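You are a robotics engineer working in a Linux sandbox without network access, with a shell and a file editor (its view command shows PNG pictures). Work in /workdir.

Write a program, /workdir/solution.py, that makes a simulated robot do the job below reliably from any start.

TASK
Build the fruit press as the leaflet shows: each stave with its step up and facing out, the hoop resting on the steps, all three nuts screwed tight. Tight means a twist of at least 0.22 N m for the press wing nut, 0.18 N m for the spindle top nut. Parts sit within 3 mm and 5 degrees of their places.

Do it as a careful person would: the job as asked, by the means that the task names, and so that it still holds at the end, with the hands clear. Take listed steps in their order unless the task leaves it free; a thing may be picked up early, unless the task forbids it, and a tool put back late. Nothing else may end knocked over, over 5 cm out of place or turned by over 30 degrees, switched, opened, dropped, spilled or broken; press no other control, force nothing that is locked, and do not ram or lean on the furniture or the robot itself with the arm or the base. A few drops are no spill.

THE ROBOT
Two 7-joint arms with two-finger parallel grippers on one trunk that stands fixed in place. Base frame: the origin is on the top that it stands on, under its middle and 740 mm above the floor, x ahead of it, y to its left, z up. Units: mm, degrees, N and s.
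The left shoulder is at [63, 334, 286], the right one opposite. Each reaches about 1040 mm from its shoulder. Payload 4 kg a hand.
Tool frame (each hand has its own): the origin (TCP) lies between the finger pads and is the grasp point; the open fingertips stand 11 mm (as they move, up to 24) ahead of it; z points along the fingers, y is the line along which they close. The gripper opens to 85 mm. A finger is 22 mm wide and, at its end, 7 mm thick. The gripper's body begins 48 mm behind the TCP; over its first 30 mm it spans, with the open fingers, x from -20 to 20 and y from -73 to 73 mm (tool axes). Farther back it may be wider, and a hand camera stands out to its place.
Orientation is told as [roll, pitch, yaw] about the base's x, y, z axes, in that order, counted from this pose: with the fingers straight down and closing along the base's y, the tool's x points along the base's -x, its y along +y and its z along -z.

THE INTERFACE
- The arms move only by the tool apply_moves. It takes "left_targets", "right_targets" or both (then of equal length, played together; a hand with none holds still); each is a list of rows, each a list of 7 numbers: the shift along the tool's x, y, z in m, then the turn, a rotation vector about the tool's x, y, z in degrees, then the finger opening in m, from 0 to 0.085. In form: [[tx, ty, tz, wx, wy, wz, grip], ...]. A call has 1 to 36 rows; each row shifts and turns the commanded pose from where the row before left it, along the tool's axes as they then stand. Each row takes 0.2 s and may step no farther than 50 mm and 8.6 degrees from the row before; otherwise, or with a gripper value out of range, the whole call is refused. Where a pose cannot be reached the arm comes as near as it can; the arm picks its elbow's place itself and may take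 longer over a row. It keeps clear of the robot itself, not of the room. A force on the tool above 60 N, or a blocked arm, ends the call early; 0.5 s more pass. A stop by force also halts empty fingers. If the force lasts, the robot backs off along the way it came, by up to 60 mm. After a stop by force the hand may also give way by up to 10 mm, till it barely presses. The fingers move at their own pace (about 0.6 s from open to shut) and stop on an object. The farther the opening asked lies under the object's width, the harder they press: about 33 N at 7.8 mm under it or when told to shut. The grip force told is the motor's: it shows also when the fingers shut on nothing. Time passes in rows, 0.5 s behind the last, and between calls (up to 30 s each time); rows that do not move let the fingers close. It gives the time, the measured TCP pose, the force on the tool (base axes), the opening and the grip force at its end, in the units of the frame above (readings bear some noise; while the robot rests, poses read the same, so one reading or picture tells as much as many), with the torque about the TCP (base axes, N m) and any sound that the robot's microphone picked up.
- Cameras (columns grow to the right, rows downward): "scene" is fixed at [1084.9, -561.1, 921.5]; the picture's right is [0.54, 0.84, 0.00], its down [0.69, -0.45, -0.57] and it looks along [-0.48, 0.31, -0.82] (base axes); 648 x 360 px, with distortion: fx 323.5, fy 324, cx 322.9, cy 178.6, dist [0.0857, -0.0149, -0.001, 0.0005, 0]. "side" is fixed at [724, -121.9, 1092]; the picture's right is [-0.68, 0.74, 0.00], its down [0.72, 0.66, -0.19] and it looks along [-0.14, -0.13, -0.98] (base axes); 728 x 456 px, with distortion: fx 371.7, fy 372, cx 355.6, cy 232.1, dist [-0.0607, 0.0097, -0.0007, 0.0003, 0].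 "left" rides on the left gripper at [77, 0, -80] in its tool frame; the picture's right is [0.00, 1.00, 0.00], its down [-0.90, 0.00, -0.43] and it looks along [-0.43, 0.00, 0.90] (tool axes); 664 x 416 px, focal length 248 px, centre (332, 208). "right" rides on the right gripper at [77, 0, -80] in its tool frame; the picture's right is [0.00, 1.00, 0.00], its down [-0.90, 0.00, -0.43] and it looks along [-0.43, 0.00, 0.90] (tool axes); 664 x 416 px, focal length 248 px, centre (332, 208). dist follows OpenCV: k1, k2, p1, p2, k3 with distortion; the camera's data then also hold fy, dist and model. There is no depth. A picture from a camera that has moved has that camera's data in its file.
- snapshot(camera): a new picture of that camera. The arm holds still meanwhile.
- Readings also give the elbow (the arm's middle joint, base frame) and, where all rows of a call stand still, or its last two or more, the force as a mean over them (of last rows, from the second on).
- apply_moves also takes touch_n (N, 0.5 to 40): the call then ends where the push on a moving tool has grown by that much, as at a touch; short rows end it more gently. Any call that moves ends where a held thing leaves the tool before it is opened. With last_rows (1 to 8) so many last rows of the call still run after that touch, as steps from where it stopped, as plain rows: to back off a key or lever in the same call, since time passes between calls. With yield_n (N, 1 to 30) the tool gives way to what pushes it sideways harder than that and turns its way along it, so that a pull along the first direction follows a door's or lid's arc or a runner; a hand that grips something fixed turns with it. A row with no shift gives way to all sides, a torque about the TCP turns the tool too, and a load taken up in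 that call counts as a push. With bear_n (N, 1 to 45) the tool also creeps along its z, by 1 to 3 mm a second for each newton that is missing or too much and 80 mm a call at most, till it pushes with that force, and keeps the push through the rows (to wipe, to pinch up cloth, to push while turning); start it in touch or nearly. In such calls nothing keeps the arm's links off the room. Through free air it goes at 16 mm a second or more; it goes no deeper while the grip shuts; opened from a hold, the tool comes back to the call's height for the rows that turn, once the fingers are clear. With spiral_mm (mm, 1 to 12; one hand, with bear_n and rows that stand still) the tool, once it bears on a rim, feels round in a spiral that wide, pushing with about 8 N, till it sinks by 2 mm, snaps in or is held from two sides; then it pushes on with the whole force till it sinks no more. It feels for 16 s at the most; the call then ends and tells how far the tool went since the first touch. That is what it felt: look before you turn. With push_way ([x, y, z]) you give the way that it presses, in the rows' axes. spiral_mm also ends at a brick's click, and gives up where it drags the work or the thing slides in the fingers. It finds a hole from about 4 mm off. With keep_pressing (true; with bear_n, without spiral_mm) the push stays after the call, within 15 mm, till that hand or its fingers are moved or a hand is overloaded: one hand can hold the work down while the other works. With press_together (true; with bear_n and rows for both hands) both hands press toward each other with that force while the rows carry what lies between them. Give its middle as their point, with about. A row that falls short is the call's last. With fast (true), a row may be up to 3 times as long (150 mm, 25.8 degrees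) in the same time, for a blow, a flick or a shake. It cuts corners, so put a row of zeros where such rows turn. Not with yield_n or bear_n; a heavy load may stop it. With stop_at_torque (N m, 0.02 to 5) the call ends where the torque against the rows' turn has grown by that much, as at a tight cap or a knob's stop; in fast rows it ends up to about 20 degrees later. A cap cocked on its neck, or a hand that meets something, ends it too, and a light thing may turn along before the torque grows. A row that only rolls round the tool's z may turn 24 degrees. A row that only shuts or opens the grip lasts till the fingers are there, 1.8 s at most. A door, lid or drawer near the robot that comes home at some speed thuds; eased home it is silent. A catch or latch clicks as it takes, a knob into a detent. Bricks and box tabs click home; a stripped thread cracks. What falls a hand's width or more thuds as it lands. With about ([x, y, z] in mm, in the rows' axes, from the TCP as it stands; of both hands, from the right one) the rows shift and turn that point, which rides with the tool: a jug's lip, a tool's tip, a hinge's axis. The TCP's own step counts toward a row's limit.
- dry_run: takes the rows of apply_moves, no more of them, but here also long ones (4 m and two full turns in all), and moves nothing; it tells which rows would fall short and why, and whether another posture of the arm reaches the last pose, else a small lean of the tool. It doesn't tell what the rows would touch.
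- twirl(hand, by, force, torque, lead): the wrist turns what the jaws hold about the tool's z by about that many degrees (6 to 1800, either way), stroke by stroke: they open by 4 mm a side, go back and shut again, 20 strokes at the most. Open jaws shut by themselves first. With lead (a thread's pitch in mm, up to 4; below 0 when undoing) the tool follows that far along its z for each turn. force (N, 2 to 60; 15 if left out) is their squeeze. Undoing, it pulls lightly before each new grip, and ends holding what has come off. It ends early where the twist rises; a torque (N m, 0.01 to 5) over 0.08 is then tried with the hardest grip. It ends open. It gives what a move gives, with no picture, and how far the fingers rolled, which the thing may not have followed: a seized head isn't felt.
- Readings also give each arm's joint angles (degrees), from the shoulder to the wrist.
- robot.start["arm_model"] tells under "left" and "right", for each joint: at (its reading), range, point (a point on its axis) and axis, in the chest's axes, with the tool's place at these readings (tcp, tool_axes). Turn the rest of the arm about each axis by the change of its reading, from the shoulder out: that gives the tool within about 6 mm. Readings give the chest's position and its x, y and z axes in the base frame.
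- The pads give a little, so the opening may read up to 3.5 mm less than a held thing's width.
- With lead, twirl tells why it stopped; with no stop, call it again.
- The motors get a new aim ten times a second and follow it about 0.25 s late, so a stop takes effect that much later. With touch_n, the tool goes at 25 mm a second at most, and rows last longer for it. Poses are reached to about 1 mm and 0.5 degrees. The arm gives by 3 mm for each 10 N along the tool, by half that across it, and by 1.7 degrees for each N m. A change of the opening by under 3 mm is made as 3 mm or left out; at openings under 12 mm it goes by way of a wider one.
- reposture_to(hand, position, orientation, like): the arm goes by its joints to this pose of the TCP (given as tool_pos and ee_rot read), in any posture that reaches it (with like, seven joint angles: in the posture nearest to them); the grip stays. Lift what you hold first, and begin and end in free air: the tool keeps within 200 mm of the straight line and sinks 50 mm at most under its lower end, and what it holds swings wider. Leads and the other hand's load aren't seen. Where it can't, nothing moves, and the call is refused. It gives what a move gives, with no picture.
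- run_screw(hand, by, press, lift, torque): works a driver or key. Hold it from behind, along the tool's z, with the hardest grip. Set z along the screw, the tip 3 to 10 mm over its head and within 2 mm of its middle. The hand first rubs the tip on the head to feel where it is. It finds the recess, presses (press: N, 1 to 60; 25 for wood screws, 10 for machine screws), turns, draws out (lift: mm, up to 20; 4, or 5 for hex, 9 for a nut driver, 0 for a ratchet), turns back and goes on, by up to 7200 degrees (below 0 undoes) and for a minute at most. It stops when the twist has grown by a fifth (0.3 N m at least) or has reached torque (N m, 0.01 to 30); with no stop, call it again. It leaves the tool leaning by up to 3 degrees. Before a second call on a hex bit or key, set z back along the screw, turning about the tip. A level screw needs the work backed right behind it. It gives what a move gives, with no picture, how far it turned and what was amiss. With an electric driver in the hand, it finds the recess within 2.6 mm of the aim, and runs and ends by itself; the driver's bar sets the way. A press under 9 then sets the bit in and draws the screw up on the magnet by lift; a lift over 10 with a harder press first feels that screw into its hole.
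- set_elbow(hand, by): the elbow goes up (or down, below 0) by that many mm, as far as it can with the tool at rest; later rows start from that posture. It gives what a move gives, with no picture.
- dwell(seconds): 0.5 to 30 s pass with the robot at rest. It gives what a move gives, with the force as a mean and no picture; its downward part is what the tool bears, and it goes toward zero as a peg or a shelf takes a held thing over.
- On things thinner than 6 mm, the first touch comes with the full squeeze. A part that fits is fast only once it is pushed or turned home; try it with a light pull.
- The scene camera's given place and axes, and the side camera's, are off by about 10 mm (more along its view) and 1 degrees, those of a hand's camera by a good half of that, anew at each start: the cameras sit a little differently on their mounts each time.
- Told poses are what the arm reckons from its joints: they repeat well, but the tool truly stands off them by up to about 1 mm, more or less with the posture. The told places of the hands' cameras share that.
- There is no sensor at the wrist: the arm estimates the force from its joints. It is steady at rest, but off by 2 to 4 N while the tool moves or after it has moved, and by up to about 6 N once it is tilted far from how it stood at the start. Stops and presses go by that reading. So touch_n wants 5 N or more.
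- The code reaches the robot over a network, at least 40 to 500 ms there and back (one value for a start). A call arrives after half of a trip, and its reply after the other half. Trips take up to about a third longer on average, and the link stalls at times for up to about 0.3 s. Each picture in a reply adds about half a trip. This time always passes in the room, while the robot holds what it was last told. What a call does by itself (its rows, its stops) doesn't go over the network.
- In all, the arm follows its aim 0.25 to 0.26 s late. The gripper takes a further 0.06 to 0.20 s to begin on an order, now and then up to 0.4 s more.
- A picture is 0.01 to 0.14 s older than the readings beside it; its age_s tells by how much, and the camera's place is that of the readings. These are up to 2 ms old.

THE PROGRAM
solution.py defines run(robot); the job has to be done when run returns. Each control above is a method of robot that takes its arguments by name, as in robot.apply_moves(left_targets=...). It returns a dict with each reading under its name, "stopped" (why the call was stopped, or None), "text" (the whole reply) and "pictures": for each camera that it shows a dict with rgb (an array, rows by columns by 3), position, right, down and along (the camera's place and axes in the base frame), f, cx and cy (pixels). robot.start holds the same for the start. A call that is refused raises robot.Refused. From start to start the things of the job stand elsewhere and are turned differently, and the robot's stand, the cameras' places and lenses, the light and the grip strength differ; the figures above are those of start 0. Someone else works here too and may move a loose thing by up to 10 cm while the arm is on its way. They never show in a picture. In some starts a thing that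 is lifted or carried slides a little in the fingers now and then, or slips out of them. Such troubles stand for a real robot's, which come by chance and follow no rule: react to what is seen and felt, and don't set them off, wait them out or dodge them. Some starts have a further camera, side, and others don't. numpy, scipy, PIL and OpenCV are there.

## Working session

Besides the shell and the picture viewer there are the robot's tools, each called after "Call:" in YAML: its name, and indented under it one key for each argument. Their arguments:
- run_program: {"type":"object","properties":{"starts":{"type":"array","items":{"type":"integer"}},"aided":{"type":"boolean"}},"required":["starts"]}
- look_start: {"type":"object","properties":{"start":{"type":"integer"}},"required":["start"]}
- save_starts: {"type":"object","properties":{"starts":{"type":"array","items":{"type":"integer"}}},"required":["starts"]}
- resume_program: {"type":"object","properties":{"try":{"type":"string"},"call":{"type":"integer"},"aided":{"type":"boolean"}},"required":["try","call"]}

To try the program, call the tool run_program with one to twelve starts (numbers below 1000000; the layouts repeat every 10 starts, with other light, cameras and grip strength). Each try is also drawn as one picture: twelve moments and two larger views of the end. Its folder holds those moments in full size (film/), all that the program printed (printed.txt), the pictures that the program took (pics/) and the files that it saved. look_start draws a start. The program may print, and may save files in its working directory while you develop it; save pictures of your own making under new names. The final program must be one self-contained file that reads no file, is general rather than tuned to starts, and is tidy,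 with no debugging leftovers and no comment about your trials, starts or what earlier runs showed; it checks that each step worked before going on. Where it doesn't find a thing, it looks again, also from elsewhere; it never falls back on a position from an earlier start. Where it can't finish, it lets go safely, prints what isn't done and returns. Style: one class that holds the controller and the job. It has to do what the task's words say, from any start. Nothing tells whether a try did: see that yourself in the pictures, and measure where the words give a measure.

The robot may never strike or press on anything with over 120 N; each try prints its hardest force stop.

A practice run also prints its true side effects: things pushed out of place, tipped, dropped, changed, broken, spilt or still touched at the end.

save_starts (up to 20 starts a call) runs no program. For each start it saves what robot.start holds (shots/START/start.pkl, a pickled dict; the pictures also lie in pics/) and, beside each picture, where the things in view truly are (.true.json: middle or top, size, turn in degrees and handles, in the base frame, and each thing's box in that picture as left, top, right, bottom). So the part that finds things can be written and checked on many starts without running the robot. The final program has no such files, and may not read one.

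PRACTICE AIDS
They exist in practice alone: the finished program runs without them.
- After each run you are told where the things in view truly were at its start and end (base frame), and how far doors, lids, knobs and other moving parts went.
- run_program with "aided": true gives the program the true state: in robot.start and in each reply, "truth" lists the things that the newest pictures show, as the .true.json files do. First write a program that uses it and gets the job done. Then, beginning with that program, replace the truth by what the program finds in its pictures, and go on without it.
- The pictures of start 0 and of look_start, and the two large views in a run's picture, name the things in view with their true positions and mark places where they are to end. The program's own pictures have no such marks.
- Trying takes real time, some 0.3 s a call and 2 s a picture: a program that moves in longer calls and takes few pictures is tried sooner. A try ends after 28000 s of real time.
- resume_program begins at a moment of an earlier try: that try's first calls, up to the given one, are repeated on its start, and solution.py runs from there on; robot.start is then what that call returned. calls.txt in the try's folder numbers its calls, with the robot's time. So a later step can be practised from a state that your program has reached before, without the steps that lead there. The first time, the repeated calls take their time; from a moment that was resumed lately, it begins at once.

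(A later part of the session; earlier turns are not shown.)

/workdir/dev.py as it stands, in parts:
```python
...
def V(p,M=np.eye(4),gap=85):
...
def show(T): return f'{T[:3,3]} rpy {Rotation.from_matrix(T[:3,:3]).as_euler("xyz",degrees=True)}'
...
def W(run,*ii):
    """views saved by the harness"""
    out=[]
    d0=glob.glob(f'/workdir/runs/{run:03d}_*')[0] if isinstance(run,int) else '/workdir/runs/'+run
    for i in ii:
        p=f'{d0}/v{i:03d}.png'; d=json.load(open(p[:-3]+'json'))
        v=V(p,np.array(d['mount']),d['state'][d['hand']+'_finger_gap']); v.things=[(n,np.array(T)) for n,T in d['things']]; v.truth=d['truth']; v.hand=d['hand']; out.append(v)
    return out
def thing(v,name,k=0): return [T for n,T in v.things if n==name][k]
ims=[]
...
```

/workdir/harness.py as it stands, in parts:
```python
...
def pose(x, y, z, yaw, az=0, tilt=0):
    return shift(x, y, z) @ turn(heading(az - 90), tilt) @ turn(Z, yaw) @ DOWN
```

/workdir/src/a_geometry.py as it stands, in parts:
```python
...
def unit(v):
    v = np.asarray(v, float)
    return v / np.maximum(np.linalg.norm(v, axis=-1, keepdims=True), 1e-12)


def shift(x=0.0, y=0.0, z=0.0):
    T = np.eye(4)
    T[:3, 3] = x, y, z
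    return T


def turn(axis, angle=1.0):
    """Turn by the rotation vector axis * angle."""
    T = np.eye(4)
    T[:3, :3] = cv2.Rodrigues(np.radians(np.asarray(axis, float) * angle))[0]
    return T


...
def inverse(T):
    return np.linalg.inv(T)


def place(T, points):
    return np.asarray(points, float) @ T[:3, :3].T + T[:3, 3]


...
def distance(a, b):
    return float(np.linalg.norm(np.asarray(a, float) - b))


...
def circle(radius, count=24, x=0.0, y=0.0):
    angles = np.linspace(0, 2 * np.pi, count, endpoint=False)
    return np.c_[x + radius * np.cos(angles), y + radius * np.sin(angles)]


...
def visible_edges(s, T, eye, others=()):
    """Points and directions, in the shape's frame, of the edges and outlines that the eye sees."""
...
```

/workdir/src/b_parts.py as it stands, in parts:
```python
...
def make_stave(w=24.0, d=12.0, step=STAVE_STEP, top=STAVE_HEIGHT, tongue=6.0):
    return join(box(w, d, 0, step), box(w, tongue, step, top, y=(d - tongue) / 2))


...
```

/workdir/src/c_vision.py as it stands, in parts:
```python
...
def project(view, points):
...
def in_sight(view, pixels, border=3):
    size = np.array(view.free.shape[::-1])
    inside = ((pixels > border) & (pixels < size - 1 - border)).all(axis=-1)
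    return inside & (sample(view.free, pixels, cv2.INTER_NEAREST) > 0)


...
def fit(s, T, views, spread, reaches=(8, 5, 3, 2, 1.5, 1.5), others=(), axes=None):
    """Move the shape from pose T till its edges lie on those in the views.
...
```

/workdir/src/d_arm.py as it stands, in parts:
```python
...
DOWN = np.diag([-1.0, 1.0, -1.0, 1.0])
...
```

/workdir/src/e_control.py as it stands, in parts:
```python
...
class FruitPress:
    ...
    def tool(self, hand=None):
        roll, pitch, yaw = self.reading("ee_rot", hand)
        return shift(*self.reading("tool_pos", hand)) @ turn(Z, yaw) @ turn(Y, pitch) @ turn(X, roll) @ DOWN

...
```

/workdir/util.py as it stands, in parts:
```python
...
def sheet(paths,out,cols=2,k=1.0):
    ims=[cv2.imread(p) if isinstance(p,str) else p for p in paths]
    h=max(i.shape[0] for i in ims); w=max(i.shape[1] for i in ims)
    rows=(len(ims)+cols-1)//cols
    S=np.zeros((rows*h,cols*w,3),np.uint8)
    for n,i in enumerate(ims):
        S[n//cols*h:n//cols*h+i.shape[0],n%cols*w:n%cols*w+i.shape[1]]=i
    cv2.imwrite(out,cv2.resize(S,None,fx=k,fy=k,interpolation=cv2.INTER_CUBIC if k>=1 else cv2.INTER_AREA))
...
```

```bash
cd /workdir; grep -v '^#.*apply r \[' runs/006_start0/printed.txt | cut -c1-250 | sed 's/stopped in row.*the force on/STOP/' | cut -c1-215 | head -75
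```

```text
#38 t87.8 repos r {'position': [369.0, -260.0, 152.0], 'orientation': [0.0, 0.0, 180.0]} at [ 368.9 -259.7  151.5] [   0.1   -0.1 -179.9] err [-0.1  0.3 -0.5] F [-1.2  0.1 -0.6] T [0.1, -0.3, 0.06] gap 30.0 0.0 J [ 
#39 snap v000
stave [368.8, -259.47, 8.0] rpy [0.09, -0.16, -0.66] 0.6437675395670125
#43 snap v001
stave held [368.7, -260.2, 123.4] rpy [0.0, 0.0, 0.0] -> [366.43, -259.22, 123.44] rpy [0.13, 1.03, -0.02] 0.7048995087566398 61 [([265.0, -190.0, 59.0], 0.0, 0), ([317.0, -190.0, 59.0], 0.0, 0), ([369.0, -190.0, 59
#46 snap v002
ring [558.56, -175.7, 30.0] rpy [0.0, 0.0, 4.35] 0.6770856057393615
stave held [553.6, -125.43, 57.2] rpy [0.1, 0.2, -175.4] -> [555.33, -125.84, 57.17] rpy [-0.08, 0.93, -175.43] 0.5190777342740106 62
#49 t109.3 apply r {'right_targets': 6, 'touch_n': 7} at [ 554.4 -125.6  122. ] [ 0.  -0.2  4.7] err [-0.5  0.3  0. ] F [-1.3 -0.4  0.7] T [0.05, -0.22, 0.04] gap 11.9 32.6 J [  8  44 -26  83  21  58 146]
   RESULT (0, 0) before [0.21, -0.22, 18.8] rpy [0.1, 0.1, 0.25] after [0.31, -0.23, 8.0] rpy [0.1, 0.1, 0.25] True
#53 t115.1 apply r {'right_targets': 6, 'touch_n': 7} at [ 554.4 -125.9  122.3] [0.2 0.  4.7] err [-0.5  0.7  0.3] F [-3.   0.3  1.2] T [0.3, -0.11, 0.01] gap 11.9 32.8 J [  7  44 -26  82  21  59 146]
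   RESULT (0, 0.7) before [-0.13, 1.2, 19.0] rpy [0.1, 0.2, 0.25] after [0.63, -0.22, 8.3] rpy [-0.1, -0.1, 0.25] True
#57 t121.1 apply r {'right_targets': 6, 'touch_n': 7} at [ 554.3 -124.8  122.6] [-0.2 -0.2  4.6] err [-0.5  0.4  0.6] F [-0.3 -1.7  0.4] T [0.03, 0.05, -0.02] gap 11.9 32.8 J [  8  44 -26  82  21  59 146]
   RESULT (0, -0.7) before [0.22, -1.32, 18.9] rpy [0.1, 0.1, 0.25] after [0.35, -0.74, 8.6] rpy [0.3, 0.1, 0.15] True
#61 t127.2 apply r {'right_targets': 6, 'touch_n': 7} at [ 554.4 -126.2  128.5] [ 0.2 -0.2  4.7] err [-0.6  1.1  6.5] F [-1.2 -0.5 -0.3] T [0.01, -0.23, -0.03] gap 11.9 32.8 J [  7  43 -27  82  21  59 146] 
      >> ["STOP the tool changed by as much as was asked; the commanded pose now lies on the row's line, as far along as the tool got"]
   RESULT (0, 1.4) before [0.4, 0.97, 19.2] rpy [0.1, 0.1, 0.25] after [0.35, 0.08, 14.5] rpy [-0.1, 0.1, 0.25] False
#65 t133.1 apply r {'right_targets': 6, 'touch_n': 7} at [ 554.6 -125.8  121.8] [ 0.2 -0.1  4.1] err [-0.2 -1.3 -0.2] F [-0.9 -0.5  1.3] T [0.1, -0.18, 0.18] gap 11.9 33.0 J [  7  44 -27  83  21  59 146]
   RESULT (0, -1.4) before [-0.07, -0.88, 18.6] rpy [-0.1, -0.0, -0.25] after [0.27, -0.31, 7.8] rpy [-0.1, -0.0, -0.35] True
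#69 t138.8 apply r {'right_targets': 6, 'touch_n': 7} at [ 555.3 -129.   130.8] [ 0.2 -0.2  4.2] err [ 0.3 -0.9  8.8] F [-0.1 -0.2  0.6] T [0.04, -0.05, 0.09] gap 11.9 33.0 J [  6  43 -28  82  21  60 146] 
      >> ["STOP the tool changed by as much as was asked; the commanded pose now lies on the row's line, as far along as the tool got"]
   RESULT (0, 2.2) before [0.23, 3.11, 18.6] rpy [-0.1, -0.0, -0.25] after [-0.33, 2.94, 16.8] rpy [-0.1, 0.1, -0.25] False
#73 t144.6 apply r {'right_targets': 6, 'touch_n': 7} at [ 555.  -124.1  122.3] [-0.5  0.3  4.2] err [ 0.3 -0.4  0.3] F [-1.4 -1.7  1. ] T [-0.09, -0.18, 0.04] gap 11.9 32.5 J [  8  44 -27  82  22  60 145]
   RESULT (0, -2.2) before [-0.11, -1.97, 18.8] rpy [0.3, -0.2, -0.25] after [0.33, -0.94, 8.31] rpy [0.6, -0.4, -0.25] True
#77 t150.7 apply r {'right_targets': 6, 'touch_n': 7} at [ 554.3 -126.1  122.1] [-0.2  0.1  4.2] err [ 0.1 -0.1  0.1] F [-0.7  0.9  0.6] T [-0.02, -0.26, 0.17] gap 11.9 32.3 J [  7  44 -27  82  22  59 145]
   RESULT (0.7, 0) before [0.69, 0.57, 18.8] rpy [0.3, -0.2, -0.25] after [0.89, 0.56, 8.1] rpy [0.3, -0.2, -0.25] True
#81 t156.6 apply r {'right_targets': 6, 'touch_n': 7} at [ 554.9 -126.1  122.8] [0.  0.4 4.2] err [-0.7 -0.2  0.8] F [-2.5  0.4  1.6] T [0.11, 0.0, 0.13] gap 11.9 32.5 J [  7  44 -28  82  22  60 145]
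   RESULT (-0.7, 0) before [-0.36, 0.05, 19.1] rpy [0.3, -0.2, -0.25] after [0.73, 0.31, 8.8] rpy [0.1, -0.5, -0.25] True
#85 t162.4 apply r {'right_targets': 6, 'touch_n': 7} at [ 553.9 -125.8  122.7] [-0.2  0.   4.6] err [0.4 0.2 0.7] F [-0.8 -0.9  0.6] T [0.18, -0.21, 0.15] gap 11.9 32.3 J [  7  44 -28  82  22  59 145]
   RESULT (1.4, 0) before [1.86, 0.18, 18.6] rpy [0.3, -0.2, 0.15] after [1.11, 0.23, 8.7] rpy [0.3, -0.1, 0.15] True
#89 t168.2 apply r {'right_targets': 6, 'touch_n': 7} at [ 556.2 -125.5  130.8] [-0.2  0.   4.6] err [-0.1  0.3  8.8] F [-0.7 -0.4  1. ] T [0.13, -0.27, 0.1] gap 11.9 33.0 J [  7  44 -28  81  22  61 145] 
      >> ["STOP the tool changed by as much as was asked; the commanded pose now lies on the row's line, as far along as the tool got"]
   RESULT (-1.4, 0) before [-1.83, 1.06, 19.9] rpy [0.3, -0.1, 0.15] after [-1.2, 0.11, 16.8] rpy [0.3, -0.1, 0.15] False
#93 t174.3 apply r {'right_targets': 6, 'touch_n': 7} at [ 553.4 -126.5  122.4] [ 0.2 -0.2  4.1] err [ 0.7 -0.4  0.4] F [ 0.3 -0.7  0.4] T [0.17, -0.08, 0.18] gap 11.9 32.5 J [  6  44 -28  83  22  59 145]
   RESULT (2.2, 0) before [2.07, 0.25, 18.5] rpy [-0.1, 0.1, -0.35] after [1.37, 0.3, 8.4] rpy [-0.1, 0.1, -0.35] True
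#97 t179.9 apply r {'right_targets': 6, 'touch_n': 7} at [ 557.1 -126.5  130.7] [ 0.2 -0.2  4.1] err [ 0.  -0.7  8.7] F [-0.6  0.2  0.5] T [0.01, -0.13, 0.12] gap 11.9 32.7 J [  6  44 -29  82  22  60 145] 
      >> ["STOP the tool changed by as much as was asked; the commanded pose now lies on the row's line, as far along as the tool got"]
   RESULT (-2.2, 0) before [-2.51, 0.7, 19.4] rpy [-0.1, 0.1, -0.35] after [-2.32, 0.58, 16.7] rpy [-0.1, 0.1, -0.35] False
#99 snap v003
ring [558.48, -176.68, 30.0] rpy [0.0, 0.0, 4.74] 0.6508018473806673
stave held [557.53, -125.75, 62.0] rpy [-0.1, 0.1, -176.0] -> [559.0, -126.03, 61.91] rpy [-0.24, 0.76, -176.13] 0.4743964251683146 62
#102 t203.1 apply r {'right_targets': 3, 'bear_n': 8, 'spiral_mm': 4} at [ 555.6 -128.5  113.6] [1.5 0.7 5.4] err [  2.6  -0.4 -18.9] F [-5.8  8.7  7.1] T [0.3, 0.23, -0.08] gap 11.9 32.4 J [  4  46 -30  82  23  59 
      >> ['the right tool went since the first touch: [2.7, -1.5, -0.1]']
   RESULT spiral (2, 2) after [0.69, 0.58, -0.36] rpy [-1.4, -0.8, 0.96]
#103 snap v004
[([559.0, -186.0, 102.0], 5.0, 0)]
#107 t226.1 apply r {'right_targets': 3, 'bear_n': 8, 'spiral_mm': 4} at [ 561.7 -129.8  130. ] [-1.4 -0.9  4.6] err [ 4.4 -5.  -2.5] F [-0.9 -1.9  7.5] T [0.07, -0.16, -0.05] gap 11.9 33.2 J [  6  44 -30  81  25  6
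      >> ['the right tool went since the first touch: [0.3, -0.1, -0.3]']
   RESULT spiral (-2.5, -1) after [-7.69, 6.56, 16.03] rpy [1.5, 0.8, 0.15]
#108 snap v005
[([559.0, -186.0, 102.0], 5.0, 0)]
#110 snap v006
ring [558.93, -175.87, 30.0] rpy [0.0, 0.0, 4.13] 0.65596641420747
stave held [562.17, -132.23, 65.93] rpy [1.5, 0.7, -176.0] -> [557.54, -133.44, 65.81] rpy [1.58, -1.4, -175.98] 0.4527301148655203 65
```

```bash
cd /workdir && cat > t5.py <<'E'
from dev import *
from util import up
a,b,c=W(6,1,2,4)
for v in (a,b,c):
    T=thing(v,'stave',8); px=project(v,T[:3,3]).astype(int)
    k=8; im=cv2.resize(np.clip(v.rgb[:,:,::-1]*1.6,0,255).astype('u1'),None,fx=k,fy=k,interpolation=cv2.INTER_CUBIC)
    p,w=visible_edges(make_stave(),T,v.pose[:3,3]); q=project(v,place(T,p)); q=q[in_sight(v,q)]
    for x in q: cv2.circle(im,tuple(np.round(((x+.5)*k-.5)*16).astype(int)),20,(0,255,0),-1,cv2.LINE_AA,4)
    ims.append(im[(px[1]-45)*k:(px[1]+55)*k,(px[0]-30)*k:(px[0]+30)*k])
sheet(ims,'v/a.png',3)
E
python t5.py
```

```text
(no output)
```

View /workdir/v/a.png

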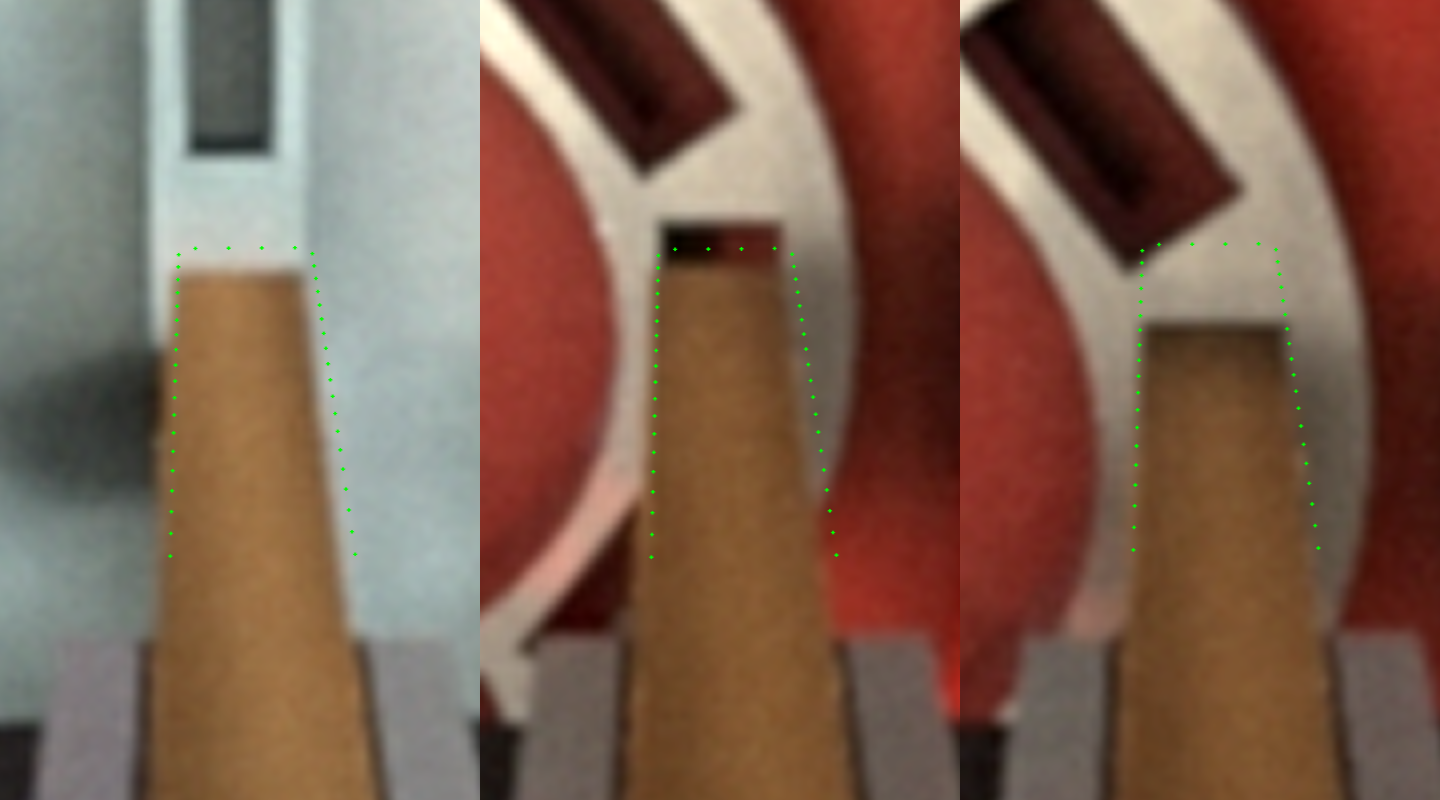

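```bash
cd /workdir && cat > t5.py <<'E'
from dev import *
for n in range(5):
    v=V(f'runs/004_start0/h{n}.png',ML,85)
    st=v.state; r,p,y=st['right_ee_rot']; tool=shift(*st['right_tool_pos'])@turn(Z,y)@turn(Y,p)@turn(X,r)@DOWN
    T=tool@inverse(shift(369.6,-256.8,115.6)@turn(Z,179.9)@turn(X,.2)@DOWN)@shift(369,-256.8,8)
    res=fit(make_stave(),T,[v],(3,3,1,1,1,1)); T=res.pose; print(n,show(T),res.share,distance(T[:3,3],v.pose[:3,3]),unit(place(inverse(T),v.pose[:3,3])))
    px=project(v,T[:3,3]).astype(int)
    k=8; im=cv2.resize(np.clip(v.rgb[:,:,::-1]*1.6,0,255).astype('u1'),None,fx=k,fy=k,interpolation=cv2.INTER_CUBIC)
    p,w=visible_edges(make_stave(),T,v.pose[:3,3]); q=project(v,place(T,p)); q=q[in_sight(v,q)]
    for x in q: cv2.circle(im,tuple(np.round(((x+.5)*k-.5)*16).astype(int)),20,(0,255,0),-1,cv2.LINE_AA,4)
    c=im[max(px[1]-30,0)*k:(px[1]+30)*k,(px[0]-30)*k:(px[0]+30)*k]
    if c.size: ims.append(c)
sheet(ims,'v/a.png',3)
E
python t5.py
```

```text
Traceback (most recent call last):
  File "/workdir/t5.py", line 4, in <module>
    st=v.state; r,p,y=st['right_ee_rot']; tool=shift(*st['right_tool_pos'])@turn(Z,y)@turn(Y,p)@turn(X,r)@DOWN
                      ~~^^^^^^^^^^^^^^^^
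KeyError: 'right_ee_rot'
```

View /workdir/v/a.png

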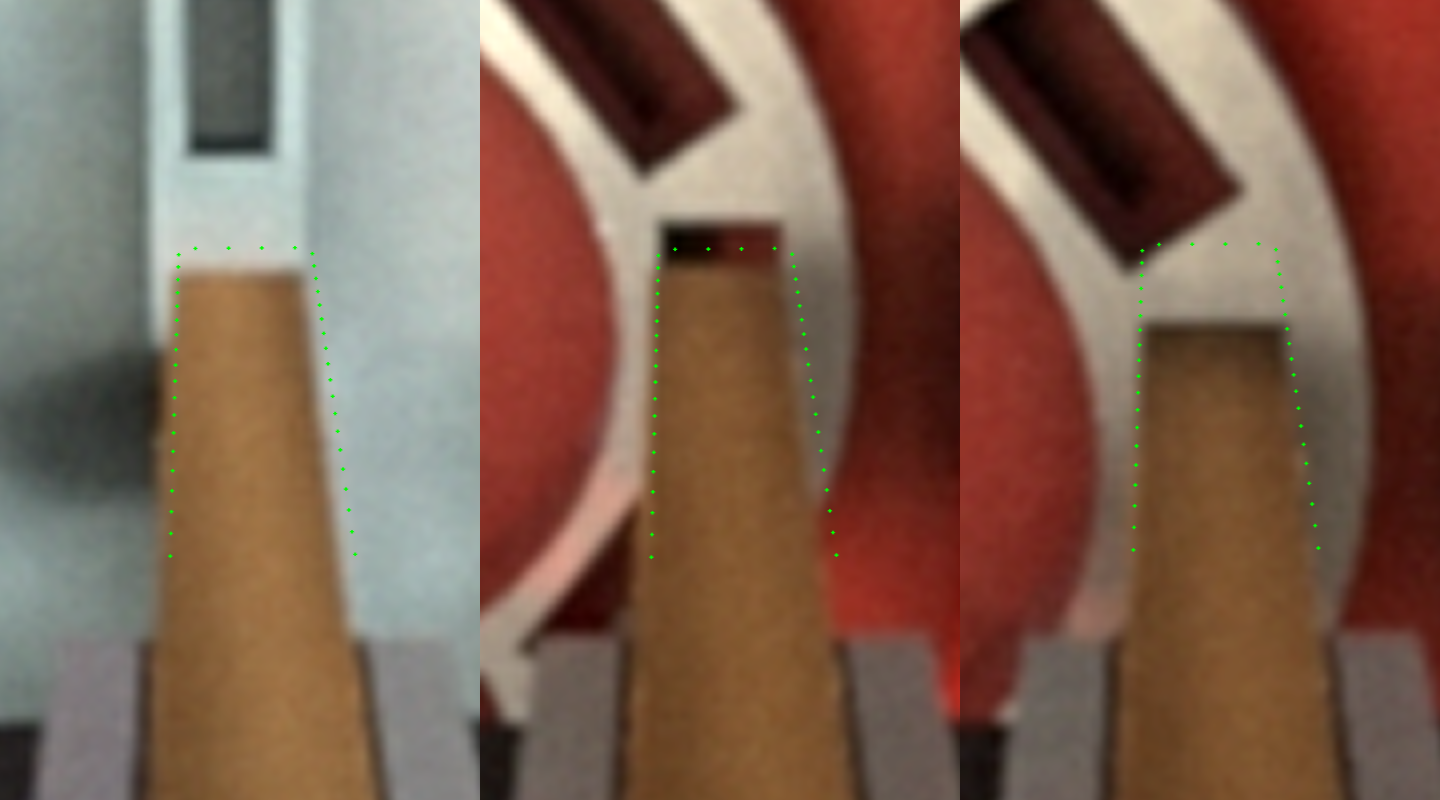

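```bash
cd /workdir && cat > t5.py <<'E'
from dev import *
for n in range(5):
    v=V(f'runs/004_start0/h{n}.png',ML,85)
    tool=(shift(400.2,-149,329.8)@turn(Z,179.9) if n<2 else shift(400.1,-149.8,329.5)@turn(Z,90))@DOWN
    T=tool@inverse(shift(369.6,-256.8,115.6)@turn(Z,179.9)@turn(X,.2)@DOWN)@shift(369,-256.8,8)
    res=fit(make_stave(),T,[v],(3,3,1,1,1,1)); T=res.pose; print(n,show(T),res.share,distance(T[:3,3],v.pose[:3,3]),unit(place(inverse(T),v.pose[:3,3])))
    px=project(v,T[:3,3]).astype(int)
    k=8; im=cv2.resize(np.clip(v.rgb[:,:,::-1]*1.6,0,255).astype('u1'),None,fx=k,fy=k,interpolation=cv2.INTER_CUBIC)
    p,w=visible_edges(make_stave(),T,v.pose[:3,3]); q=project(v,place(T,p)); q=q[in_sight(v,q)]
    for x in q: cv2.circle(im,tuple(np.round(((x+.5)*k-.5)*16).astype(int)),20,(0,255,0),-1,cv2.LINE_AA,4)
    c=im[max(px[1]-20,0)*k:(px[1]+25)*k,(px[0]-25)*k:(px[0]+25)*k]
    if c.size: ims.append(c)
sheet(ims,'v/a.png',3)
E
python t5.py
```

```text
0 [ 400.68 -150.49  222.59] rpy [ 0.08  0.02 -0.01] 0.6603516649052975 291.2877661028538 [0.   0.93 0.36]
1 [ 400.72 -149.69  222.98] rpy [ 0.22  0.09 -0.01] 0.6283038737654446 217.4547137489947 [0.01 0.97 0.25]
2 [ 400.02 -150.52  221.38] rpy [ -1.16   0.13 -89.81] 0.7464715900419713 218.99806749648326 [-0.97  0.01  0.26]
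3 [ 400.48 -149.34  221.78] rpy [ -0.72  -0.03 -89.99] 0.5345963176956517 338.5358548968734 [-0.89 -0.    0.46]
4 [ 400.94 -148.97  221.96] rpy [ -0.21  -0.03 -89.89] 0.28791624023205303 240.0183325780214 [-0.99 -0.    0.11]
```

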